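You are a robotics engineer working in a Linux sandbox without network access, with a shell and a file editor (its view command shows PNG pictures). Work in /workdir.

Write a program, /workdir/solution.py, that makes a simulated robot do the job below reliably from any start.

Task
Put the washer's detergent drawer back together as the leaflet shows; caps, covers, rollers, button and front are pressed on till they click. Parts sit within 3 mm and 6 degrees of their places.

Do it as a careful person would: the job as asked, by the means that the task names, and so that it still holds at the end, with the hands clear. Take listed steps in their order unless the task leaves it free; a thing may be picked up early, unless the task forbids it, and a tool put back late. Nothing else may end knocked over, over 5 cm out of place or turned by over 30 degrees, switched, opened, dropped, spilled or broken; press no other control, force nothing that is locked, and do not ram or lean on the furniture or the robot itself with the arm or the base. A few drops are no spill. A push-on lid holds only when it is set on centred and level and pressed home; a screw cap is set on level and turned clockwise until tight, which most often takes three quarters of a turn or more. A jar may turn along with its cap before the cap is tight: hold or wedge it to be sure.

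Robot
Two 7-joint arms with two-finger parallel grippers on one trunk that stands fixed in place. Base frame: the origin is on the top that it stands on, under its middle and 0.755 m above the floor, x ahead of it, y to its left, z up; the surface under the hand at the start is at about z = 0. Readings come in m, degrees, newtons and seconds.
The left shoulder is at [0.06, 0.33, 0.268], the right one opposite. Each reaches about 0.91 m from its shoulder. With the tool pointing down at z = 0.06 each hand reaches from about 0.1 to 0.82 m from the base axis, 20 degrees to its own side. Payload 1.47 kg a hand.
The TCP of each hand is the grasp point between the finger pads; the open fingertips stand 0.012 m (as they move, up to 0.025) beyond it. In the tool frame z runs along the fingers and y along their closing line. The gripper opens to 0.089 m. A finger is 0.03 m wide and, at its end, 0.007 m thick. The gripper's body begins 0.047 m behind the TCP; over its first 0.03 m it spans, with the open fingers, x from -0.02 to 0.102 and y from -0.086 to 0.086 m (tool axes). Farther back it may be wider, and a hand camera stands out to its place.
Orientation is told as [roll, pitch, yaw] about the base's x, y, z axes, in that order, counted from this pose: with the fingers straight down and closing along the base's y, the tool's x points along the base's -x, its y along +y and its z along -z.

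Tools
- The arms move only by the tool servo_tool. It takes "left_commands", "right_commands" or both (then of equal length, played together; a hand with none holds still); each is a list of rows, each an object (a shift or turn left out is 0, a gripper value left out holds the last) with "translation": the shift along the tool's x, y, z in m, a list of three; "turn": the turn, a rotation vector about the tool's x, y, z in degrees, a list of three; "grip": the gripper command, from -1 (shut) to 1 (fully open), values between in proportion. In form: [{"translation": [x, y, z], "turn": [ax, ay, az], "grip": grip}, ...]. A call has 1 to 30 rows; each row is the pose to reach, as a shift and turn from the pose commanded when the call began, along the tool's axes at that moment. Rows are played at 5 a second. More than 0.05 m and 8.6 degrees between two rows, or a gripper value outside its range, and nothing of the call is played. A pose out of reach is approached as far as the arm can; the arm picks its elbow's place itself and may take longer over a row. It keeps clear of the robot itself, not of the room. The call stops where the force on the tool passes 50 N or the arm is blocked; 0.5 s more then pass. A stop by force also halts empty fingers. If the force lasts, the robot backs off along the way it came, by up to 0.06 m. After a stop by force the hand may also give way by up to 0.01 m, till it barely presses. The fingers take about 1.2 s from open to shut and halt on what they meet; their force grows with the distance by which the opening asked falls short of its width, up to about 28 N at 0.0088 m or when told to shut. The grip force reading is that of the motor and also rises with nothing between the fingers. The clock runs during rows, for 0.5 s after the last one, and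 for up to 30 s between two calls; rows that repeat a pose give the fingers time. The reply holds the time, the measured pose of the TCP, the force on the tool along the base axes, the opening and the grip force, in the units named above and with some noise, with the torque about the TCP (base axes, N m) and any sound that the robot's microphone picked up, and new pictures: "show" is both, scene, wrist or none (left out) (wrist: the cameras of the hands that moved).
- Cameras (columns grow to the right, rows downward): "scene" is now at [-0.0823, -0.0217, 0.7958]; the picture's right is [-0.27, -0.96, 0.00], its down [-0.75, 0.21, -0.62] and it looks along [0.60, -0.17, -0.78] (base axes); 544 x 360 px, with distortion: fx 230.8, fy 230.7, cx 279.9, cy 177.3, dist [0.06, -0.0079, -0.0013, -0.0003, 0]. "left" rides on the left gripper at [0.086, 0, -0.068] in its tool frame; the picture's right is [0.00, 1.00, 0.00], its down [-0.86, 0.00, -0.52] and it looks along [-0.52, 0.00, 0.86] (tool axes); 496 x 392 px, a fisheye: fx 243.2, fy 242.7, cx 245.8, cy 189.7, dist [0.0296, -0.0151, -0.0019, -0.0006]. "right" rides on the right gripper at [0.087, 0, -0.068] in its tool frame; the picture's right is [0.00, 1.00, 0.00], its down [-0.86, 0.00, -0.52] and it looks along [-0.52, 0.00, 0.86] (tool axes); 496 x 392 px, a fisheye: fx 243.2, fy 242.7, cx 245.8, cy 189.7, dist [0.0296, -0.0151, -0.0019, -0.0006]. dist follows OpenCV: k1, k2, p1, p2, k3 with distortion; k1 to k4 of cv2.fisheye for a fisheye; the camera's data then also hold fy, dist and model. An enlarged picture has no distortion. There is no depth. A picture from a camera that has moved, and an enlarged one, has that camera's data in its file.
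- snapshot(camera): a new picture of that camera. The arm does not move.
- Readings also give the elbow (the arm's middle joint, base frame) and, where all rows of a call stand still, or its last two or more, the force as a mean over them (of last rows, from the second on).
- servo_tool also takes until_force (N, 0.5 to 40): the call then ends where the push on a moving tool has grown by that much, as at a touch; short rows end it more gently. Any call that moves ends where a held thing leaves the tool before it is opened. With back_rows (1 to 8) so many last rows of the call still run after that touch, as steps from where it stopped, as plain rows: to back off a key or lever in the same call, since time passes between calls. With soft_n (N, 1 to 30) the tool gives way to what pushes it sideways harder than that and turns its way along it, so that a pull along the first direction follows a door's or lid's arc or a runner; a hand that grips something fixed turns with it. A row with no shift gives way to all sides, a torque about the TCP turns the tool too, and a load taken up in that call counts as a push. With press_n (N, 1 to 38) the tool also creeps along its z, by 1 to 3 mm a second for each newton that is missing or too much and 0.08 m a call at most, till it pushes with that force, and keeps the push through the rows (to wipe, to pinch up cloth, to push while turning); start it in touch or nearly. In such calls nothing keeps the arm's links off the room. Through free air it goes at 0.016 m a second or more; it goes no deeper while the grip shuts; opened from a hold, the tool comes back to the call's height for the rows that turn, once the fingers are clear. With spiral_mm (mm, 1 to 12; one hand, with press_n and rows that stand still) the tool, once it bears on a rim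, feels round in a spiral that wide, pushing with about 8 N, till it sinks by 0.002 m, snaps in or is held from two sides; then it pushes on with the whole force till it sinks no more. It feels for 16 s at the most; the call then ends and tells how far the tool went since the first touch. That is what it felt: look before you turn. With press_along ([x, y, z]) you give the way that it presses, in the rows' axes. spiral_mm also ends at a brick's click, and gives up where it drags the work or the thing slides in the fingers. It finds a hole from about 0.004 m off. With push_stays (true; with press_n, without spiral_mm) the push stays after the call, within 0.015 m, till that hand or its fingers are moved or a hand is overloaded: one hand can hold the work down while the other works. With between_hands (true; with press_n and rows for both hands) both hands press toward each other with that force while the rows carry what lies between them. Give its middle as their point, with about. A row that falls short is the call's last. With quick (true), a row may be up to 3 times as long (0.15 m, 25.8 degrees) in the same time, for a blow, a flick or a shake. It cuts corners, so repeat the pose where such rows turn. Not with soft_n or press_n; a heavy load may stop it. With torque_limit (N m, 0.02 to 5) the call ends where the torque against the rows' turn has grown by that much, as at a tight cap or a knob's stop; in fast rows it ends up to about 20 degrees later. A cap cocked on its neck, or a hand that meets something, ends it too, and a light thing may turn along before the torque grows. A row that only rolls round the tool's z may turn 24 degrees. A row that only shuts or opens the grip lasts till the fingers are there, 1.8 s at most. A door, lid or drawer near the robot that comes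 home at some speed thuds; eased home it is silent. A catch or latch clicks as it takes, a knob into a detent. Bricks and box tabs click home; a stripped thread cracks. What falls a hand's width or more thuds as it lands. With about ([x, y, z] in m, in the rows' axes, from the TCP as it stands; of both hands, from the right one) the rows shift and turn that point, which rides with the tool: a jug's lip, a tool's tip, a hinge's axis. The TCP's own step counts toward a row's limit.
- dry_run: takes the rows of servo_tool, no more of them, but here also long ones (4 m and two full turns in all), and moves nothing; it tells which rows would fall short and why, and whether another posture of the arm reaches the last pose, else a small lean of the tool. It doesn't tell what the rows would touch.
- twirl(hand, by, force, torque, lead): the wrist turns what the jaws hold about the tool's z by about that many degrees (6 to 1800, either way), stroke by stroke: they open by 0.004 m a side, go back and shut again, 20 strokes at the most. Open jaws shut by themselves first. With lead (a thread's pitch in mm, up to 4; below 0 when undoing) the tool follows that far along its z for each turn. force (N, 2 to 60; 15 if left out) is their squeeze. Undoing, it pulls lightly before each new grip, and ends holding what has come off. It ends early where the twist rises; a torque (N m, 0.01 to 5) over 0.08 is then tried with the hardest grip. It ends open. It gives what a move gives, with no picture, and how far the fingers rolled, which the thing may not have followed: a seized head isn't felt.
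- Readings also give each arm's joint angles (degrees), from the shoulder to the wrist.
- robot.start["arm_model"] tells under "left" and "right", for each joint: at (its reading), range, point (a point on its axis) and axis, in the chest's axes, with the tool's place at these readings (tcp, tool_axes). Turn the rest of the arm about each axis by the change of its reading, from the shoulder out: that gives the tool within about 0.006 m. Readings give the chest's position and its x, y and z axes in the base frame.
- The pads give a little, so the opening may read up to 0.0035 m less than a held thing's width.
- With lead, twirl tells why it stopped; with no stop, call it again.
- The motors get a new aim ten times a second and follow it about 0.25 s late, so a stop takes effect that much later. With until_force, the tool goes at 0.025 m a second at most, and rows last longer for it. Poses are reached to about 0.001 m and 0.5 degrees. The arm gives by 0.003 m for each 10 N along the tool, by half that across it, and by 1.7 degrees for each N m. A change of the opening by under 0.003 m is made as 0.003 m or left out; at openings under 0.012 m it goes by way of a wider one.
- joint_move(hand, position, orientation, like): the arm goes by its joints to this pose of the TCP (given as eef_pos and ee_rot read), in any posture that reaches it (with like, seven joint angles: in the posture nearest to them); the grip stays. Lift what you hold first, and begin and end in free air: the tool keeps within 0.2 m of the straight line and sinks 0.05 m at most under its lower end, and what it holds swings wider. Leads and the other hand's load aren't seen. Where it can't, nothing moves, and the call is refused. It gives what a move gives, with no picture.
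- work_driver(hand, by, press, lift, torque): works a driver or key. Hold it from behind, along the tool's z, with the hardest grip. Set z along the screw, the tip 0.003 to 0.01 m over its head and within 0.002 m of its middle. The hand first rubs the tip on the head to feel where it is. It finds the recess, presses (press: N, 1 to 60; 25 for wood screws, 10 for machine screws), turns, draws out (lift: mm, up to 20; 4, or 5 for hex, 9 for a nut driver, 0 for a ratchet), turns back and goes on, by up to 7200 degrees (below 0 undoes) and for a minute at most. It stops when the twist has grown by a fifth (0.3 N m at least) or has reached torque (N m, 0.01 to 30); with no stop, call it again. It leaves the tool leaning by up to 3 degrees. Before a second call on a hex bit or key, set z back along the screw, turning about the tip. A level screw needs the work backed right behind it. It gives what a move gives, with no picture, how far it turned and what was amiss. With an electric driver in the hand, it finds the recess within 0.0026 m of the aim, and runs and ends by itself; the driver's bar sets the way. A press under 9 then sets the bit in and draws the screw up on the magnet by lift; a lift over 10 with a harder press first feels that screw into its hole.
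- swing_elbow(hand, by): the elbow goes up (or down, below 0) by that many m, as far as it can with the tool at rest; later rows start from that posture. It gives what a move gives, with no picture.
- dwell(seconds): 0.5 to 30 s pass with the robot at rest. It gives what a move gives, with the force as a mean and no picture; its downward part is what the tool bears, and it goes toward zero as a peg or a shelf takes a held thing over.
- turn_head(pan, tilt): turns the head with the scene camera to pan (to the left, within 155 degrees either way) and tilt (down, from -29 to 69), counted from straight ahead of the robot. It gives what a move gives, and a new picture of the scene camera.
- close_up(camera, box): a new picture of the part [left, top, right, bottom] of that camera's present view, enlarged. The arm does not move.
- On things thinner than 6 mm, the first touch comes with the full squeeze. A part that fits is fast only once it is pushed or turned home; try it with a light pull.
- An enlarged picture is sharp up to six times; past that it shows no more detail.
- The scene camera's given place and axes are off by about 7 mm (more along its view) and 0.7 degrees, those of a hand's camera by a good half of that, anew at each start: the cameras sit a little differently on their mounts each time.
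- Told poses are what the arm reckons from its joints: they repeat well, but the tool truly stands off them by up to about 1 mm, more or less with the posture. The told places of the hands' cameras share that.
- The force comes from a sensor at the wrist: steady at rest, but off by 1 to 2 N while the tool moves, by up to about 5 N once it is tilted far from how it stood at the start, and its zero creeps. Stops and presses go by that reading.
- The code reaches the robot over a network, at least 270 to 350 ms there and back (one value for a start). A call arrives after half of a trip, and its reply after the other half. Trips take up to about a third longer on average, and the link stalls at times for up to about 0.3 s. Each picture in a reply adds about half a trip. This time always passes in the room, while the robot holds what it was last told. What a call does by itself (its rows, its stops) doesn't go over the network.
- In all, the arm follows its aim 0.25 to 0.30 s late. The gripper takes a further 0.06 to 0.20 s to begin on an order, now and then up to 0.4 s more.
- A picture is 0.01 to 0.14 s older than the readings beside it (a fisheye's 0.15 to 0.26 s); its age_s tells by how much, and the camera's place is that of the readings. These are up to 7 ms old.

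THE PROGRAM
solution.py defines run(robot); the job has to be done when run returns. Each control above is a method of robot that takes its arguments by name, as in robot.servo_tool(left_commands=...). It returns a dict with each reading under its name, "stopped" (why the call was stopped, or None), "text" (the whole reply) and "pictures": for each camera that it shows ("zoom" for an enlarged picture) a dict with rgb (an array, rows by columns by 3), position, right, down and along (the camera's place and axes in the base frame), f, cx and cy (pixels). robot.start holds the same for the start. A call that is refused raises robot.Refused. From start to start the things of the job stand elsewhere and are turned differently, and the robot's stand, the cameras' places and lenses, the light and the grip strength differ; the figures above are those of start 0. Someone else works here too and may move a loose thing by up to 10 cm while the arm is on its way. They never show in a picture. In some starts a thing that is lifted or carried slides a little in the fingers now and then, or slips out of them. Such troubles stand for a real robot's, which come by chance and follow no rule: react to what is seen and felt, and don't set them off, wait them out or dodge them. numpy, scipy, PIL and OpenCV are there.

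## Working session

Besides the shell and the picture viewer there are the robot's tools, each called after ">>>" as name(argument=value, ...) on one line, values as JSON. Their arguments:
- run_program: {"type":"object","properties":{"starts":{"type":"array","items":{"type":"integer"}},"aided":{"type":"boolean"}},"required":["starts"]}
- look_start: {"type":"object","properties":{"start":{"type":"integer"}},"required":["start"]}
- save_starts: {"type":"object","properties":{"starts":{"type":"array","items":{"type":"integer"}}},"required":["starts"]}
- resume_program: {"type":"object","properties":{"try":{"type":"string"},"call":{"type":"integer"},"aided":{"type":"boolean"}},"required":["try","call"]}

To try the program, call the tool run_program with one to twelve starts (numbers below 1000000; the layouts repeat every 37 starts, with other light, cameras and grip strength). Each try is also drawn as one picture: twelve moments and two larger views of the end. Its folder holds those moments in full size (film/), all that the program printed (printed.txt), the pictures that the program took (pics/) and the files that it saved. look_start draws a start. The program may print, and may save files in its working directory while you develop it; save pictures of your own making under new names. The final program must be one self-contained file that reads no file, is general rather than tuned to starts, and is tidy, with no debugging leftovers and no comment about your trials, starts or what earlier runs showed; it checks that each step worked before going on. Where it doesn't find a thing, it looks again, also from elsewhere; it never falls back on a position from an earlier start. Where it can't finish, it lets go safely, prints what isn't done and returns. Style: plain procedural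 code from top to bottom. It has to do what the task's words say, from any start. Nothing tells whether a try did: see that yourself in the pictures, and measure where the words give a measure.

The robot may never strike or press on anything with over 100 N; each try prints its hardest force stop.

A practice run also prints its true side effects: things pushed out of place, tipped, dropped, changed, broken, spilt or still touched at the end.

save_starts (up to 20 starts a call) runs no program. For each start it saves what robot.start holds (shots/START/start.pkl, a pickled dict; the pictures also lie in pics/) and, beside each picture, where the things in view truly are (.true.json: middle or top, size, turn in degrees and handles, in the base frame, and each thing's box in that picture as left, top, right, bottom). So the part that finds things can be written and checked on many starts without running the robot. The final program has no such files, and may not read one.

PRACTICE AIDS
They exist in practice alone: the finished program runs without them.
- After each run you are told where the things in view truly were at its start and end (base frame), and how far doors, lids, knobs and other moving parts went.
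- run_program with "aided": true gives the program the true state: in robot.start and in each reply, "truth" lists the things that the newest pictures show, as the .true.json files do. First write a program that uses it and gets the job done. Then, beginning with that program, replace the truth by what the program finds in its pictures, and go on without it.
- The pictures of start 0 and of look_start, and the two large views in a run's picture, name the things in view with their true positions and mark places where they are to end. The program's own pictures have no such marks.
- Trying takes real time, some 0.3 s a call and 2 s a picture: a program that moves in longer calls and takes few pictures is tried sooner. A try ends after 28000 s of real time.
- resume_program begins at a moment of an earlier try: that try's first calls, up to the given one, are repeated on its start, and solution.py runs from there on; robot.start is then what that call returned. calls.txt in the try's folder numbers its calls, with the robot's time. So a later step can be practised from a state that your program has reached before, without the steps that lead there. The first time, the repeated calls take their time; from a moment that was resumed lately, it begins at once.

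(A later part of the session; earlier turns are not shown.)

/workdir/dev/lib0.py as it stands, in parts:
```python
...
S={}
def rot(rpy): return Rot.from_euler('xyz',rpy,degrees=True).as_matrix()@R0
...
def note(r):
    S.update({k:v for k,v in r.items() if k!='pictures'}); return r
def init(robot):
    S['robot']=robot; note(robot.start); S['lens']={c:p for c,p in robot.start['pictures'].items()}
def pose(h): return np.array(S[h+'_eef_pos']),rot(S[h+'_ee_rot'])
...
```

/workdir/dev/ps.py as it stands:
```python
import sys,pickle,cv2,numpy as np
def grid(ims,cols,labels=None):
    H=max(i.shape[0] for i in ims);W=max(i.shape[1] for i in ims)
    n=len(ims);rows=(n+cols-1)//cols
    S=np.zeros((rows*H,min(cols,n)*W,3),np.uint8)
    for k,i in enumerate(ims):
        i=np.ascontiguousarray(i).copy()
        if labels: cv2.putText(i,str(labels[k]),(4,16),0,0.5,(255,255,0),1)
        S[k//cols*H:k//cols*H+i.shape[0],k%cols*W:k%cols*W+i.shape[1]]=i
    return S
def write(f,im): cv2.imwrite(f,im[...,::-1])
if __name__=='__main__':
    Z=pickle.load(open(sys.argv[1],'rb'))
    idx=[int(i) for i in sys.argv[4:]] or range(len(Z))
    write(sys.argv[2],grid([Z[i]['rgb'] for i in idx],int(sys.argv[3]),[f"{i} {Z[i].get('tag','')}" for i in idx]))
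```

```bash
cd /workdir; cat runs/009_start5/printed.txt; python3 dev/ps.py runs/009_start5/shots.pkl dev/a.png 3 0 4 10 1 5 11 12 13 8
```

```text
time_s: 3.9
left_eef_pos: [0.3469, 0.1819, 0.353]
left_ee_rot: [0.0, 0.0, 0.0]
left_contact_force: [0.0, 0.0, -0.1]
left_moment: [0.0, 0.0, 0.0]
left_width: 0.0888
left_gripper_force: 0.0
left_joint angles: [52.4, -32.0, -18.0, 124.0, -9.4, 86.7, -142.5]
left_elbow: [0.0039, 0.429, 0.543]
right_eef_pos: [0.5208, -0.1999, 0.2496]
right_ee_rot: [0.0, 0.1, -180.0]
right_contact_force: [-0.3, -0.2, 0.0]
right_moment: [0.03, -0.05, 0.0]
right_width: 0.0888
right_gripper_force: 0.0
right_joint angles: [26.0, 0.9, -10.2, 112.3, 0.1, 66.7, 15.7]
right_elbow: [0.1151, -0.3141, 0.5599]
chest position: [0.0001, 0.0001, 0.2681]
chest axes: [[1.0, 0.0, 0.0], [0.0, 1.0, 0.0], [0.0, 0.0, 1.0]]
head pan, tilt: [-16.2, 53.2]
[-68.6, 54.2, 118.2, 115.1, -45.9, 95.4, -31.7]
[0.5, -0.55, 0.15] 90 [0.4995, -0.5497, 0.1495] [0.4, -0.3, 89.7] [11.5, 12.4, -39.9, 118.5, 10.0, 52.8, 56.4] [0.167, -0.3431, 0.546] 14.2
[0.55, -0.2, 0.12] 270 [0.55, -0.2004, 0.1199] [0.2, -0.1, -90.0] [19.6, 14.5, -5.0, 117.7, 1.5, 47.7, -76.3] [0.1781, -0.2931, 0.5389] 21.2
[0.45, -0.1, 0.15] 180 [0.4502, -0.1005, 0.1504] [-0.5, -0.2, 179.6] [34.0, 2.4, -3.8, 127.7, 0.9, 49.9, 30.1] [0.115, -0.2971, 0.5591] 25.9
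[0.55, 0.05, 0.15] 180 [0.55, 0.0501, 0.1501] [0.2, 0.0, -179.6] [38.1, 33.2, -0.3, 84.0, 0.0, 62.9, 37.4] [0.221, -0.2041, 0.4838] 29.3
[0.45, -0.5, 0.15] 90 [0.45, -0.4997, 0.1502] [0.0, 0.0, 89.9] [-0.3, -2.6, -23.1, 133.4, -1.4, 49.1, 67.6] [0.0951, -0.351, 0.5631] 36.5
[0.52, -0.2, 0.15] 180 [0.5198, -0.2005, 0.1498] [0.3, -0.1, -179.9] [18.7, 7.0, -2.9, 122.0, 0.1, 51.2, 15.6] [0.1442, -0.3041, 0.5518] 41.2
[0, 0, 0] [0.5199, -0.2005, 0.1499] [0.3, -0.1, -179.9] [-0.3, 0.1, 0.4]
[0, 0, 0] [0.5199, -0.2005, 0.1499] [0.3, -0.1, -179.9] [-0.3, 0.0, 0.3]
[0.0002, 0, 0] [0.5208, -0.2006, 0.1499] [0.3, -0.1, -179.9] [-0.5, 0.2, 0.2]
[0.0002, 0, 0] [0.5207, -0.2006, 0.15] [0.3, -0.1, -179.9] [-0.5, 0.1, 0.3]
[0.0002, 0, 0] [0.5207, -0.2006, 0.15] [0.3, -0.1, -179.9] [-0.6, 0.3, 0.2]
[0.0002, 0, 0] [0.5207, -0.2006, 0.15] [0.3, -0.1, -179.9] [-0.6, 0.3, 0.2]
[0.0002, 0, 0] [0.5207, -0.2006, 0.15] [0.3, -0.1, -179.9] [-0.5, 0.1, 0.3]
[-0.0002, 0, 0] [0.5207, -0.2006, 0.15] [0.3, -0.1, -179.9] [-0.6, 0.2, 0.2]
[-0.0002, 0, 0] [0.5207, -0.2006, 0.15] [0.3, -0.1, -179.9] [-0.6, 0.2, 0.2]
[-0.0002, 0, 0] [0.5207, -0.2006, 0.15] [0.3, -0.1, -179.9] [-0.6, 0.2, 0.3]
[-0.0002, 0, 0] [0.5207, -0.2006, 0.15] [0.3, -0.1, -179.9] [-0.6, 0.2, 0.3]
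[-0.0002, 0, 0] [0.5207, -0.2006, 0.15] [0.3, -0.1, -179.9] [-0.6, 0.1, 0.3]
[0, 0.0003, 0] [0.5207, -0.2006, 0.15] [0.3, -0.1, -179.9] [-0.5, 0.1, 0.2]
[0, 0.0003, 0] [0.5207, -0.2006, 0.15] [0.3, -0.1, -179.9] [-0.6, 0.2, 0.3]
[0, 0.0003, 0] [0.5205, -0.2017, 0.1498] [0.3, -0.1, -179.9] [-0.6, 0.0, 0.3]
[0, 0.0003, 0] [0.5205, -0.2016, 0.1498] [0.3, -0.1, -179.9] [-0.5, 0.2, 0.1]
[0, -0.0003, 0] [0.5205, -0.2016, 0.1498] [0.3, -0.1, -179.9] [-0.6, 0.0, 0.3]
[0, -0.0003, 0] [0.5205, -0.2016, 0.1498] [0.3, -0.1, -179.9] [-0.8, 0.0, -0.1]
[0, -0.0003, 0] [0.5208, -0.2007, 0.1498] [0.3, -0.1, -179.9] [-0.5, 0.1, 0.1]
[0, -0.0003, 0] [0.5208, -0.2008, 0.1498] [0.3, -0.1, -179.9] [-0.5, 0.0, 0.1]
[0, 0, 0.0003] [0.5208, -0.2008, 0.1498] [0.3, -0.1, -179.9] [-0.5, 0.2, 0.0]
[0, 0, 0.0003] [0.5208, -0.2008, 0.1498] [0.3, -0.1, -179.9] [-0.5, 0.1, 0.0]
[0, 0, 0.0003] [0.5208, -0.2008, 0.1498] [0.3, -0.1, -179.9] [-0.6, 0.0, 0.1]
[0, 0, -0.0003] [0.5208, -0.2008, 0.1498] [0.3, -0.1, -179.9] [-0.4, 0.1, 0.1]
[0, 0, -0.0003] [0.5208, -0.2008, 0.1498] [0.3, -0.1, -179.9] [-0.5, 0.1, 0.0]
[0, 0, -0.0003] [0.5208, -0.2008, 0.1498] [0.3, -0.1, -179.9] [-0.6, 0.1, -0.1]
[0.4995, -0.1495, 0.2002] [-0.2, 0.2, 179.9]
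[0.4999, -0.1501, 0.1999] [0.3, 0.0, 179.9]
[0.4999, -0.1503, 0.1999] [-0.4, -0.3, 179.9]
[0.5006, -0.1497, 0.2] [0.3, 0.0, -179.6]
[0.4996, 0.0135, 0.347] [0.1, -49.1, -90.1] None
1 0.0888 0.2 83.9
0.5 0.0668 0.0 86.9
0 0.0449 0.0 89.9
-0.5 0.022 0.1 92.6
-0.75 0.0108 0.1 95.4
-1 0.0 22.6 98.2
```

View /workdir/dev/a.png

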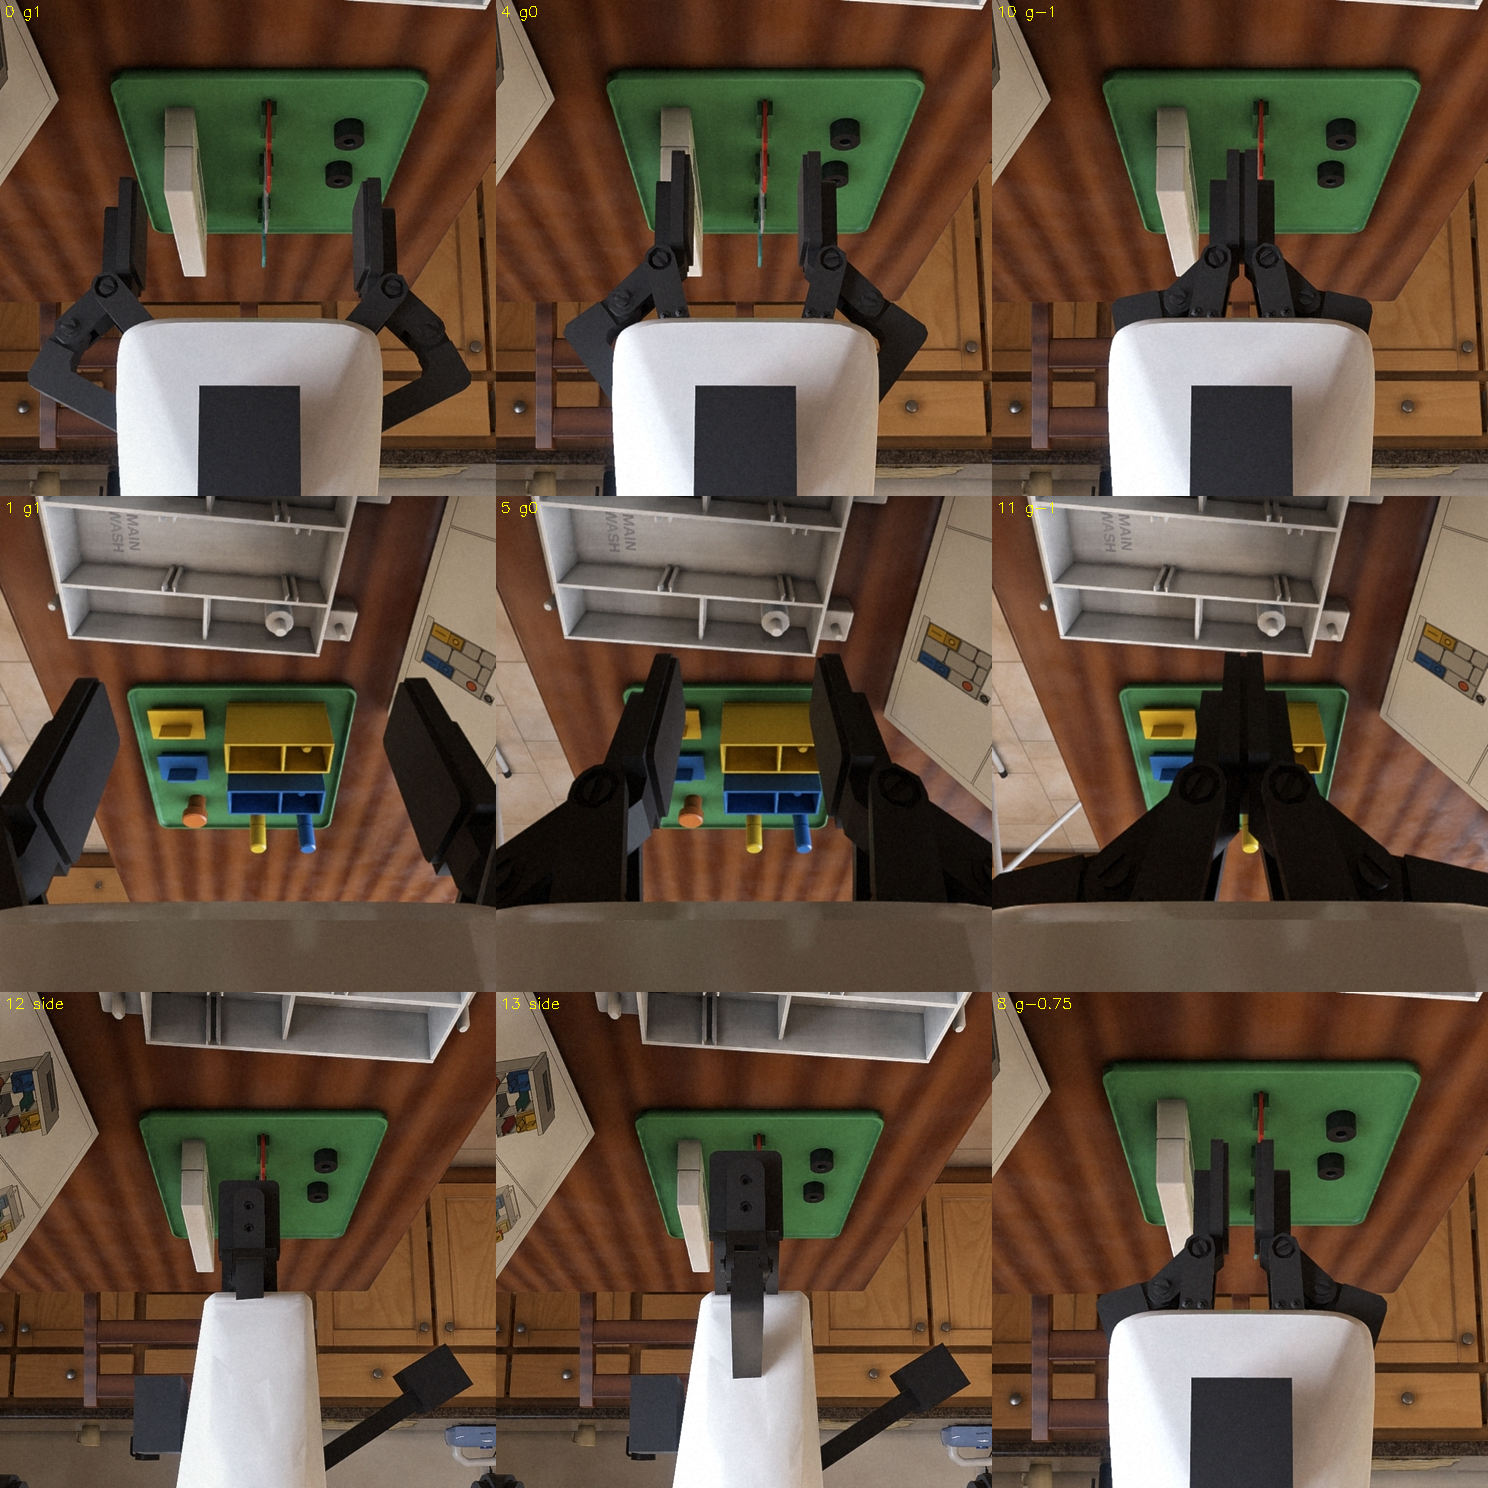

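```bash
cd /workdir; cat > solution.py <<'E'
import sys; sys.path.insert(0,'/workdir/dev')
from lib0 import *
C={}
def go(robot,pts,R,**kw):
    p0,Ra=C['p'],C['R'];rows=[];last=(p0,Ra)
    for p in pts:
        p=np.array(p); w=Rot.from_matrix(last[1].T@R).as_rotvec(degrees=True)
        n=int(max(1,np.ceil(np.linalg.norm(p-last[0])/.04),np.ceil(np.linalg.norm(w)/8)))
        for i in range(1,n+1):
            q=last[0]+(p-last[0])*i/n;Q=last[1]@Rot.from_rotvec(w*i/n,degrees=True).as_matrix()
            rows.append({'translation':(Ra.T@(q-p0)).tolist(),'turn':Rot.from_matrix(Ra.T@Q).as_rotvec(degrees=True).tolist()})
        last=(p,R)
    r=note(robot.servo_tool(right_commands=rows,**kw));C['p'],C['R']=last
    q,Q=pose('right')
    return np.r_[(q-last[0])*1000,Rot.from_matrix(Q@R.T).as_rotvec(degrees=True)].round(1)
def run(robot):
    init(robot)
    h='right'
    r=note(robot.joint_move(hand=h,position=[0.52,-0.2,0.25],orientation=[0,0,180],like=[15,0,0,90,0,90,15]))
    C['p'],C['R']=np.array([0.52,-0.2,0.25]),rot([0,0,180]); print(pose(h))
    rng=np.random.default_rng(0)
    for k in range(8):
        p=np.array([0.55,-0.25,0.15])+rng.uniform(-.08,.08,3)*[1,1,.2];R=rot([0,0,rng.uniform(120,240)])
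        print('long',go(robot,[p],R),'hold',go(robot,[p],R),'3mm',go(robot,[p-[0,0,.003]],R),'3x3',go(robot,[p-[0,0,.003*i] for i in(2,3,4)],R),'uf',go(robot,[p-[0,0,.03]],R,until_force=5))
    # pressing on the table with shut fingers
    R=rot([0,0,180]); go(robot,[[0.62,-0.3,0.15]],R); robot.servo_tool(right_commands=[{'grip':-1}]); go(robot,[[0.62,-0.3,0.04]],R)
    print(go(robot,[[0.62,-0.3,0.015]],R,until_force=3),S['text'])
    r=note(robot.servo_tool(right_commands=[{'translation':[0,0,0]}]*3)); print(r['right_eef_pos'],r['right_contact_force'])
    r=note(robot.servo_tool(right_commands=[{'translation':[0,0,-0.01]}])); print(r['right_eef_pos'],r['right_contact_force'])
    for g in (-0.5,0,0.4):
        r=note(robot.servo_tool(right_commands=[{'grip':g}]))
        r=note(robot.servo_tool(right_commands=[{'translation':[0,0,0.002*i]} for i in range(1,12)],until_force=3)); print(g,r['right_width'],r['right_eef_pos'],r['right_contact_force'],r['stopped'])
        r=note(robot.servo_tool(right_commands=[{'translation':[0,0,-0.01]}])); print(r['right_eef_pos'],r['right_contact_force'])
    r=note(robot.servo_tool(right_commands=[{'translation':[0,0,0.005]}]*15,press_n=20)); print(r['text'])
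    r=note(robot.servo_tool(right_commands=[{'translation':[0,0,-0.03]}])); print(r['right_eef_pos'],r['right_contact_force'])
E
```

```text
(no output)
```

>>> run_program(starts=[5], aided=true)

```text
start 5: the program ran to its end; ended at 92 s after 58 calls; force stops 0; side effects: none; picture: runs/010_start5/film.png
truly, at the start (base frame, m): detergent drawer middle [0.535, -0.137, 0.024], turned 85.0 degrees; liquid gate middle [0.513, -0.534, 0.035], turned 90.0 degrees; powder baffle middle [0.514, -0.454, 0.035], turned 90.0 degrees; prewash divider middle [0.514, -0.379, 0.035], turned 90.0 degrees; bleach cup middle [0.475, 0.06, 0.031], turned 90.0 degrees; softener cup middle [0.475, 0.133, 0.031], turned 90.0 degrees; yellow siphon cap middle [0.493, 0.207, 0.036], turned 90.0 degrees; yellow cup cover middle [0.578, 0.064, 0.018], turned 90.0 degrees; guide roller middle [0.579, -0.461, 0.012], turned 90.0 degrees; blue siphon cap middle [0.437, 0.207, 0.036], turned 90.0 degrees; blue cup cover middle [0.578, 0.137, 0.018], turned 90.0 degrees; guide roller middle [0.579, -0.397, 0.012], turned 90.0 degrees; release button middle [0.57, 0.215, 0.019], turned 90.0 degrees; drawer front panel middle [0.446, -0.459, 0.04], turned 90.0 degrees; detergent drawer leaflet middle [0.26, -0.15, 0.133], turned 90.0 degrees; green drying tray middle [0.51, 0.145, 0.006], turned 90.0 degrees
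truly, at the end (base frame, m): detergent drawer middle [0.535, -0.137, 0.024], turned 85.0 degrees; liquid gate middle [0.513, -0.534, 0.035], turned 90.0 degrees; powder baffle middle [0.514, -0.454, 0.035], turned 90.0 degrees; prewash divider middle [0.514, -0.379, 0.035], turned 90.0 degrees; bleach cup middle [0.475, 0.06, 0.031], turned 90.0 degrees; softener cup middle [0.475, 0.133, 0.031], turned 90.0 degrees; yellow siphon cap middle [0.493, 0.207, 0.036], turned 90.0 degrees; yellow cup cover middle [0.578, 0.064, 0.018], turned 90.0 degrees; guide roller middle [0.579, -0.461, 0.012], turned 90.0 degrees; blue siphon cap middle [0.437, 0.207, 0.036], turned 90.0 degrees; blue cup cover middle [0.578, 0.137, 0.018], turned 90.0 degrees; guide roller middle [0.579, -0.397, 0.012], turned 90.0 degrees; release button middle [0.57, 0.215, 0.019], turned 90.0 degrees; drawer front panel middle [0.446, -0.459, 0.04], turned 90.0 degrees; green drying tray middle [0.514, -0.459, 0.009], turned 90.0 degrees; detergent drawer leaflet middle [0.26, -0.15, 0.133], turned 90.0 degrees
, 124.0, -9.4, 86.7, -142.5]
left_elbow: [0.0039, 0.429, 0.543]
right_eef_pos: [0.6194, -0.3004, 0.0246]
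right_ee_rot: [0.1, 0.0, -179.9]
right_contact_force: [-0.6, 0.1, 0.8]
right_moment: [-0.01, -0.04, 0.0]
right_width: 0.0
right_gripper_force: 21.3
right_joint angles: [14.3, 34.1, -12.2, 106.5, 10.4, 40.5, -4.0]
right_elbow: [0.263, -0.2899, 0.4819]
right joints allow a turn about the tool's z of: [210.0, -210.0]
chest position: [0.0001, 0.0001, 0.2681]
chest axes: [[1.0, 0.0, 0.0], [0.0, 1.0, 0.0], [0.0, 0.0, 1.0]]
head pan, tilt: [-16.2, 53.2]
stopped in row 1 (right hand): the force on the tool changed by as much as was asked; the commanded pose now lies on the row's line, as far along as the tool got
[0.6195, -0.3003, 0.0246] [-0.4, 0.0, 0.4]
[0.619, -0.3004, 0.0335] [-0.5, 0.0, -0.2]
-0.5 0.022 [0.6201, -0.3003, 0.0252] [-0.5, 0.0, 0.6] stopped in row 7 (right hand): the force on the tool changed by as much as was asked; the commanded pose now lies on the row's line, as far along as the tool got
[0.6197, -0.3001, 0.0348] [-0.4, 0.1, 0.0]
0 0.0439 [0.6204, -0.2993, 0.0267] [-0.7, 0.5, 0.9] stopped in row 7 (right hand): the force on the tool changed by as much as was asked; the commanded pose now lies on the row's line, as far along as the tool got
[0.6195, -0.2995, 0.0368] [-0.1, 0.0, 0.0]
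0.4 0.062 [0.6207, -0.2995, 0.0315] [-0.4, 0.4, 0.7] stopped in row 5 (right hand): the force on the tool changed by as much as was asked; the commanded pose now lies on the row's line, as far along as the tool got
[0.6194, -0.2997, 0.0418] [-0.2, 0.2, -0.1]
time_s: 90.1
left_eef_pos: [0.3467, 0.1819, 0.3531]
left_ee_rot: [0.0, 0.0, 0.0]
left_contact_force: [0.0, 0.0, -0.2]
left_mean force: [0.01, -0.11, 0.01]
left_moment: [0.01, 0.0, 0.0]
left_width: 0.0888
left_gripper_force: 0.1
left_joint angles: [52.4, -32.0, -18.0, 124.0, -9.4, 86.7, -142.5]
left_elbow: [0.0039, 0.429, 0.543]
right_eef_pos: [0.6232, -0.3012, 0.0192]
right_ee_rot: [-0.1, 0.6, 180.0]
right_contact_force: [-5.9, -1.2, 20.0]
right_mean force: [-4.96, -2.89, 15.52]
right_moment: [-0.05, 0.16, 0.02]
right_width: 0.0664
right_gripper_force: 8.2
right_joint angles: [13.5, 34.9, -11.5, 106.2, 10.5, 39.4, -4.0]
right_elbow: [0.267, -0.291, 0.479]
right joints allow a turn about the tool's z of: [210.0, -210.0]
chest position: [-0.0, 0.0001, 0.2681]
chest axes: [[1.0, 0.0, 0.0004], [0.0, 1.0, -0.0002], [-0.0004, 0.0002, 1.0]]
head pan, tilt: [-16.2, 53.2]
[0.6193, -0.3004, 0.0367] [-0.6, -0.2, -0.1]
```

```bash
cd /workdir; grep -v "^left\|^chest\|^head" runs/010_start5/printed.txt | head -42
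```

```text
(array([ 0.5203, -0.2003,  0.2498]), array([[ 0.99999695, -0.00173923, -0.00175141],
       [-0.00174533, -0.9999924 , -0.0034876 ],
       [-0.00174533,  0.00349065, -0.99999238]]))
long [-0.2 -0.3  0.4 -0.2 -0.  -0.3] hold [-0.3 -0.3  0.3 -0.2 -0.  -0.1] 3mm [-0.3 -0.3  0.1 -0.2 -0.  -0.2] 3x3 [-0.1 -0.4 -0.2 -0.2 -0.  -0.1] uf [-0.2  0.  -0.8 -0.2 -0.  -0.1]
long [-0.1 -0.3 -0.2 -0.1  0.   0.3] hold [-0.1 -0.   0.3 -0.1 -0.   0.1] 3mm [-0.1  0.1 -0.1 -0.1 -0.   0.1] 3x3 [ 0.3 -0.1  0.2 -0.1 -0.   0.1] uf [-0.   0.1  0.1 -0.1 -0.   0.2]
long [-0.6 -0.4  0.2  0.2 -0.1 -0. ] hold [-0.3 -0.1  0.4  0.2 -0.1  0.2] 3mm [ 0.   0.1 -0.   0.2 -0.1  0.2] 3x3 [-0.1  0.3 -0.   0.2 -0.1  0.2] uf [-0.2  0.1 -0.5  0.2 -0.1  0.2]
long [-0.1  0.1 -0.7  0.3  0.   0.3] hold [-0.3  0.  -0.3  0.2 -0.   0.1] 3mm [-0.1  0.1  0.3  0.1  0.   0.1] 3x3 [-0.2  0.2  0.2  0.2 -0.   0.1] uf [0.  0.  0.1 0.1 0.  0.1]
long [-0.3  0.1 -0.7  0.1 -0.   0.2] hold [-0.3 -0.  -0.3  0.1 -0.   0.1] 3mm [ 0.1 -0.  -0.6  0.1 -0.   0.1] 3x3 [-0.2  0.4 -0.3  0.1 -0.   0.1] uf [-0.2  0.2 -0.4  0.1 -0.   0.1]
long [-0.3  0.  -0.7 -0.2 -0.1 -0.1] hold [ 0.1  0.1 -0.7 -0.2 -0.1 -0.1] 3mm [-0.   0.  -0.1 -0.2 -0.1 -0.1] 3x3 [-0.3  0.2 -0.6 -0.2  0.  -0.1] uf [-0.   0.2  0.1 -0.2 -0.1 -0.1]
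long [-0.2  0.4  0.4 -0.2  0.   0.3] hold [ 0.3  0.1  0.2 -0.1 -0.   0.1] 3mm [ 0.2  0.  -0.2 -0.1 -0.   0.1] 3x3 [ 0.   0.1 -0.3 -0.1 -0.   0.1] uf [ 0.   0.  -0.3 -0.1 -0.   0.1]
long [ 0.6  0.5 -0.   0.   0.  -0.2] hold [ 0.6  0.3 -0.   0.   0.   0. ] 3mm [ 0.3  0.2 -0.1  0.   0.   0. ] 3x3 [-0.3 -0.2 -0.4  0.   0.   0. ] uf [ 0.   0.4 -0.1  0.   0.   0. ]
[-0.6 -0.4  9.6 -0.1 -0.   0.1] time_s: 70.0
right_eef_pos: [0.6194, -0.3004, 0.0246]
right_ee_rot: [0.1, 0.0, -179.9]
right_contact_force: [-0.6, 0.1, 0.8]
right_moment: [-0.01, -0.04, 0.0]
right_width: 0.0
right_gripper_force: 21.3
right_joint angles: [14.3, 34.1, -12.2, 106.5, 10.4, 40.5, -4.0]
right_elbow: [0.263, -0.2899, 0.4819]
right joints allow a turn about the tool's z of: [210.0, -210.0]
stopped in row 1 (right hand): the force on the tool changed by as much as was asked; the commanded pose now lies on the row's line, as far along as the tool got
[0.6195, -0.3003, 0.0246] [-0.4, 0.0, 0.4]
[0.619, -0.3004, 0.0335] [-0.5, 0.0, -0.2]
-0.5 0.022 [0.6201, -0.3003, 0.0252] [-0.5, 0.0, 0.6] stopped in row 7 (right hand): the force on the tool changed by as much as was asked; the commanded pose now lies on the row's line, as far along as the tool got
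[0.6197, -0.3001, 0.0348] [-0.4, 0.1, 0.0]
0 0.0439 [0.6204, -0.2993, 0.0267] [-0.7, 0.5, 0.9] stopped in row 7 (right hand): the force on the tool changed by as much as was asked; the commanded pose now lies on the row's line, as far along as the tool got
[0.6195, -0.2995, 0.0368] [-0.1, 0.0, 0.0]
0.4 0.062 [0.6207, -0.2995, 0.0315] [-0.4, 0.4, 0.7] stopped in row 5 (right hand): the force on the tool changed by as much as was asked; the commanded pose now lies on the row's line, as far along as the tool got
[0.6194, -0.2997, 0.0418] [-0.2, 0.2, -0.1]
time_s: 90.1
right_eef_pos: [0.6232, -0.3012, 0.0192]
right_ee_rot: [-0.1, 0.6, 180.0]
right_contact_force: [-5.9, -1.2, 20.0]
right_mean force: [-4.96, -2.89, 15.52]
right_moment: [-0.05, 0.16, 0.02]
right_width: 0.0664
right_gripper_force: 8.2
right_joint angles: [13.5, 34.9, -11.5, 106.2, 10.5, 39.4, -4.0]
right_elbow: [0.267, -0.291, 0.479]
right joints allow a turn about the tool's z of: [210.0, -210.0]
[0.6193, -0.3004, 0.0367] [-0.6, -0.2, -0.1]
```

```bash
cd /workdir; ls; ls dev runs; cat dev/lib0.py; cat dev/pfit.py
```

```text
dev
pics
runs
shots
solution.py
start0
dev:
__pycache__
a.png
b.png
drawer_par.pkl
drawer_par2.pkl
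dump.py
dump2.py
f2.py
f3.py
f4.py
f5.py
f6.py
fit_drawer.py
lib0.py
pfit.py
ps.py
rect.py
scenes.png
sheet.py
tri.py

runs:
003_start22
004_start5
005_start5
006_start2
006_start3
006_start5
007_start3
008_start5
009_start5
010_start5
import numpy as np, cv2, pickle, time
from scipy.spatial.transform import Rotation as Rot
R0=np.diag([-1.,1,-1])
S={}
def rot(rpy): return Rot.from_euler('xyz',rpy,degrees=True).as_matrix()@R0
def rpy(R): return Rot.from_matrix(R@R0.T).as_euler('xyz',degrees=True)
def note(r):
    S.update({k:v for k,v in r.items() if k!='pictures'}); return r
def init(robot):
    S['robot']=robot; note(robot.start); S['lens']={c:p for c,p in robot.start['pictures'].items()}
def pose(h): return np.array(S[h+'_eef_pos']),rot(S[h+'_ee_rot'])
def move(h,p,R=None,grip=None,step=0.045,hold=1,**kw):
    p0,Ra=pose(h)
    R=Ra if R is None else R
    d=Ra.T@(np.array(p)-p0); w=Rot.from_matrix(Ra.T@R).as_rotvec(degrees=True)
    n=int(max(1,np.ceil(np.linalg.norm(d)/step),np.ceil(np.linalg.norm(w)/8)))
    rows=[{'translation':list(map(float,d*(i+1)/n)),'turn':list(map(float,w*(i+1)/n))} for i in range(n)]
    if grip is not None: rows[0]['grip']=grip
    rows+= [dict(rows[-1])]*hold
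    r=note(S['robot'].servo_tool(**{h+'_commands':rows[:30]},**kw))
    return r
def campose(h):
    p,R=pose(h)
    Rc=R@np.array([[0,1,0],[-0.8563,0,-0.5164],[-0.5164,0,0.8563]]).T
    return p+R@np.array([0.0865,0,-0.068]),Rc
def fish(h,P):
    c,Rc=campose(h); L=S['lens'][h]
    q=(np.atleast_2d(P)-c)@Rc
    r=np.hypot(q[:,0],q[:,1]); th=np.arctan2(r,q[:,2]); k=L['dist']
    td=th*(1+k[0]*th**2+k[1]*th**4+k[2]*th**6+k[3]*th**8)
    return np.c_[L['cx']+L['f']*td*q[:,0]/r,L['cy']+L['fy']*td*q[:,1]/r]
SHOTS=[]
def zoom(h,P,rad,tag=''):
    c,_=campose(h); u=fish(h,P)[0]; s=max(30,243*rad/np.linalg.norm(np.array(P)-c))
    box=[int(max(0,u[0]-s)),int(max(0,u[1]-s)),int(min(496,u[0]+s)),int(min(392,u[1]+s))]
    r=S['robot'].close_up(camera=h,box=box)
    z=dict(r['pictures']['zoom']); z.update(hand=h,tcp=pose(h),tag=tag,truth=r.get('truth'),box=box,width=S[h+'_width'])
    SHOTS.append(z); return z
def save(): pickle.dump(SHOTS,open('shots.pkl','wb'))
def lookpose(P,dist,az,el,off=0):
    """camera at dist from P, seen from azimuth az (deg, direction from P to the camera), elevation el; optical axis off degrees short of P"""
    v=np.array([np.cos(np.radians(az))*np.cos(np.radians(el)),np.sin(np.radians(az))*np.cos(np.radians(el)),np.sin(np.radians(el))])
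    c=np.array(P)+dist*v
    R=rot([0,el+off-58.91,az-180])
    return c-R@np.array([0.0865,0,-0.068]),R
def truth(name):
    return [t for t in S['truth'] if t['name']==name]
"""parametric edge fitting, for measuring dimensions (mm)"""
import numpy as np,cv2,pickle
from scipy.spatial.transform import Rotation as Rot
from scipy.optimize import least_squares
from scipy.ndimage import map_coordinates
from ps import *
def box(x0,x1,y0,y1,z0,z1): return ('box',np.array([min(x0,x1),min(y0,y1),z0],float),np.array([max(x0,x1),max(y0,y1),z1],float))
def cyl(x,y,r,z0,z1,r1=None): return ('cyl',x,y,r,z0,z1,r if r1 is None else r1)
def inside(pr,P,e=0):
    m=np.zeros(len(P),bool)
    for p in pr:
        if p[0]=='box': m|=np.all((P>p[1]+e)&(P<p[2]-e),1)
        elif p[0]=='cyl':
            r=p[3]+(p[6]-p[3])*(P[:,2]-p[4])/(p[5]-p[4])
            m|=(np.hypot(P[:,0]-p[1],P[:,1]-p[2])<r-e)&(P[:,2]>p[4]+e)&(P[:,2]<p[5]-e)
    return m
def hidden(pr,P,c,e=0.15):
    D=c-P; m=np.zeros(len(P),bool); D=np.where(np.abs(D)<1e-9,1e-9,D)
    for p in pr:
        if p[0]=='box':
            a=(p[1]+e-P)/D;b=(p[2]-e-P)/D
            t0=np.minimum(a,b).max(1);t1=np.maximum(a,b).min(1)
        elif p[0]=='cyl':
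            r=min(p[3],p[6])-e
            x=P[:,0]-p[1];y=P[:,1]-p[2];A=D[:,0]**2+D[:,1]**2;B=x*D[:,0]+y*D[:,1];C=x*x+y*y-r*r
            s=B*B-A*C; q=np.sqrt(np.maximum(s,0))
            a=(p[4]+e-P[:,2])/D[:,2];b=(p[5]-e-P[:,2])/D[:,2]
            t0=np.maximum((-B-q)/A,np.minimum(a,b));t1=np.where(s>0,np.minimum((-B+q)/A,np.maximum(a,b)),-1)
        else: continue
        m|=(t0<t1)&(t1>0)&(t0<1)
    return m
def samples(pr,c,pr0,step=1.5):
    Ps,Ts,As,Bs,I=[],[],[],[],[]
    E=np.eye(3)
    for k,(p,p0) in enumerate(zip(pr,pr0)):
        if p[0]=='box':
            for ax in range(3):
                n=max(1,int((p0[2][ax]-p0[1][ax])/step)); t=(np.arange(n)+.5)/n
                a,b=(ax+1)%3,(ax+2)%3
                for i in (1,2):
                    for j in (1,2):
                        P=np.zeros((n,3));P[:,ax]=p[1][ax]+t*(p[2][ax]-p[1][ax]);P[:,a]=p[i][a];P[:,b]=p[j][b]
                        Ps.append(P);Ts.append(np.tile(E[ax],(n,1)));As.append(np.tile(E[a],(n,1)));Bs.append(np.tile(E[b],(n,1)));I+=[k]*n
        elif p[0] in('cyl','ring'):
            rings=[(p[3],p[4],p0[3]),(p[6],p[5],p0[6])] if p[0]=='cyl' else [(p[3],p[4],p0[3])]
            for r,z,r0 in rings:
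                n=max(16,int(2*np.pi*r0/step*1.5));t=np.arange(n)*2*np.pi/n
                d=np.c_[np.cos(t),np.sin(t),0*t]
                Ps.append(np.array([p[1],p[2],z])+r*d);Ts.append(np.c_[-np.sin(t),np.cos(t),0*t]);As.append(d*0);Bs.append(d*0);I+=[k]*n
            if p[0]=='cyl':
                n=max(1,int((p0[5]-p0[4])/step));t=(np.arange(n)+.5)/n
                g=np.arctan2(c[1]-p[2],c[0]-p[1]);w=np.arccos(min(1,p[3]/np.hypot(c[1]-p[2],c[0]-p[1])))
                for s in(-1,1):
                    r=p[3]+t*(p[6]-p[3])
                    Ps.append(np.c_[p[1]+r*np.cos(g+s*w),p[2]+r*np.sin(g+s*w),p[4]+t*(p[5]-p[4])]);Ts.append(np.tile(E[2],(n,1)));As.append(np.zeros((n,3)));Bs.append(np.zeros((n,3)));I+=[k]*n
    return np.vstack(Ps),np.vstack(Ts),np.vstack(As),np.vstack(Bs),np.array(I)
def usable(pr,c):
    P,T,A,B,I=samples(pr,c,pr)
    cnt=sum(inside(pr,P+.2*(i*A+j*B)).astype(int) for i in(-1,1) for j in(-1,1))
    isb=np.abs(A).sum(1)>0
    return np.where(isb,cnt==1,~inside(pr,P,.1))&~hidden(pr,P,c)
def camera(z,mount):
    c=np.array(z['position'])*1000;R=np.c_[z['right'],z['down'],z['along']]
    u,_,vt=np.linalg.svd(R);R=u@vt
    return c+R@mount[:3],R@Rot.from_rotvec(mount[3:6],degrees=True).as_matrix(),1+mount[6]/100
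def proj(z,c,R,k,P):
    q=(P-c)@R
    return np.c_[z['cx']+z['f']*k*q[:,0]/q[:,2],z['cy']+z['f']*k*q[:,1]/q[:,2]]
def search(z,U,N,w):
    if 'sm' not in z: z['sm']=cv2.GaussianBlur(z['rgb'].astype(np.float32),(0,0),0.9)
    s=np.arange(-w-1,w+1.01,0.5); T=np.c_[-N[:,1],N[:,0]]
    pr=0
    for o in(-3,-1.5,0,1.5,3):
        X=(U+o*T)[:,None]+s[None,:,None]*N[:,None]
        pr=pr+cv2.remap(z['sm'],X[...,0].astype(np.float32),X[...,1].astype(np.float32),cv2.INTER_LINEAR,borderMode=cv2.BORDER_REPLICATE)/5
    g=np.linalg.norm(pr[:,2:]-pr[:,:-2],axis=2); s=s[1:-1]
    pk=(g[:,1:-1]>g[:,:-2])&(g[:,1:-1]>=g[:,2:]); sc=np.where(pk,g[:,1:-1]*np.exp(-.5*(s[1:-1]/(.6*w))**2),0)
    j=sc.argmax(1)+1;i=np.arange(len(U));a,b,c=g[i,j-1],g[i,j],g[i,j+1]
    d=s[j]+.5*.5*(a-c)/np.minimum(a-2*b+c,-1e-6)
    return d,np.where(sc.max(1)>0,b,0)
def fit(views,model,par,free,prior={},widths=(10,6,4,3),out=None,minG=3.5,verbose=True):
    """par: dict with x,y,z,th, dims, m0..m6 (mount), v<k>x.. per place offsets"""
    par=dict(par)
    def setup(par,z):
        h=z['hand'][0]
        c,R,k=camera(z,np.array([par.get(f'{h}m{i}',0) for i in range(7)]))
        c=c+[par.get(f"v{z.get('place',0)}{a}",0) for a in 'xyz']
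        Ro=Rot.from_euler('xyz',[par.get('rx',0),par.get('ry',0),par['th']],degrees=True).as_matrix();o=np.array([par['x'],par['y'],par['z']])
        return Ro.T@(c-o),Ro.T@R,k
    for w in widths:
        pr0=model(par);obs=[]
        for z in views:
            c,R,k=setup(par,z);P,T,_,_,I=samples(pr0,c,pr0);ok=usable(pr0,c)
            U=proj(z,c,R,k,P);D=proj(z,c,R,k,P+T*.5)-U;L=np.linalg.norm(D,axis=1)
            mmpx=np.linalg.norm(P-c,axis=1)/z['f']
            ok&=(U.min(1)>8)&(U.max(1)<488)&(L*mmpx>.15)
            idx=np.flatnonzero(ok)
            if not len(idx): obs.append(None);continue
            N=np.c_[-D[idx,1],D[idx,0]]/L[idx,None]
            d,g=search(z,U[idx],N,w);kp=g>minG
            obs.append((idx[kp],(U[idx]+d[:,None]*N)[kp],N[kp],np.minimum(g[kp]/10,1)**.5))
        def res(v):
            q=dict(par);q.update(zip(free,v));pr=model(q);r=[];cache={}
            for z,o in zip(views,obs):
                if o is None: continue
                c,R,k=setup(q,z);key=z.get('place',id(z))
                if key not in cache: cache[key]=samples(pr,c,pr0)[0]
                r.append(((proj(z,c,R,k,cache[key][o[0]])-o[1])*o[2]).sum(1)*o[3])
            r=np.concatenate(r); r=np.sign(r)*np.sqrt(np.log1p((r/(w/5))**2))*(w/5)
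            return np.r_[r,[(q[n]-m)/s for n,(m,s) in prior.items()],[(q[n]-par.get(n,0))/3 for n in free]]
        sol=least_squares(res,[par.get(n,0) for n in free],max_nfev=8,x_scale='jac')
        par.update(zip(free,sol.x))
        if verbose: print(w,len(sol.fun),np.sqrt(np.mean(sol.fun**2)).round(3))
    if out:
        ims=[];pr=model(par)
        for z in views:
            c,R,k=setup(par,z);P=samples(pr,c,pr)[0][usable(pr,c)];im=np.clip(z['rgb']*1.2,0,255).astype(np.uint8)
            for u in proj(z,c,R,k,P):
                if 0<=u.min() and u.max()<495: im[int(round(u[1])),int(round(u[0]))]=(255,0,255) ; im[int(round(u[1])),int(u[0])]=(255,0,255)
            ims.append(im)
        out.extend(ims)
    return par
def places(Z,start=0):
    last=None;k=start-1
    for z in Z:
        p=np.r_[z['tcp'][0]]
        if last is None or np.abs(p-last).max()>0.003: k+=1
        last=p;z['place']=k
```

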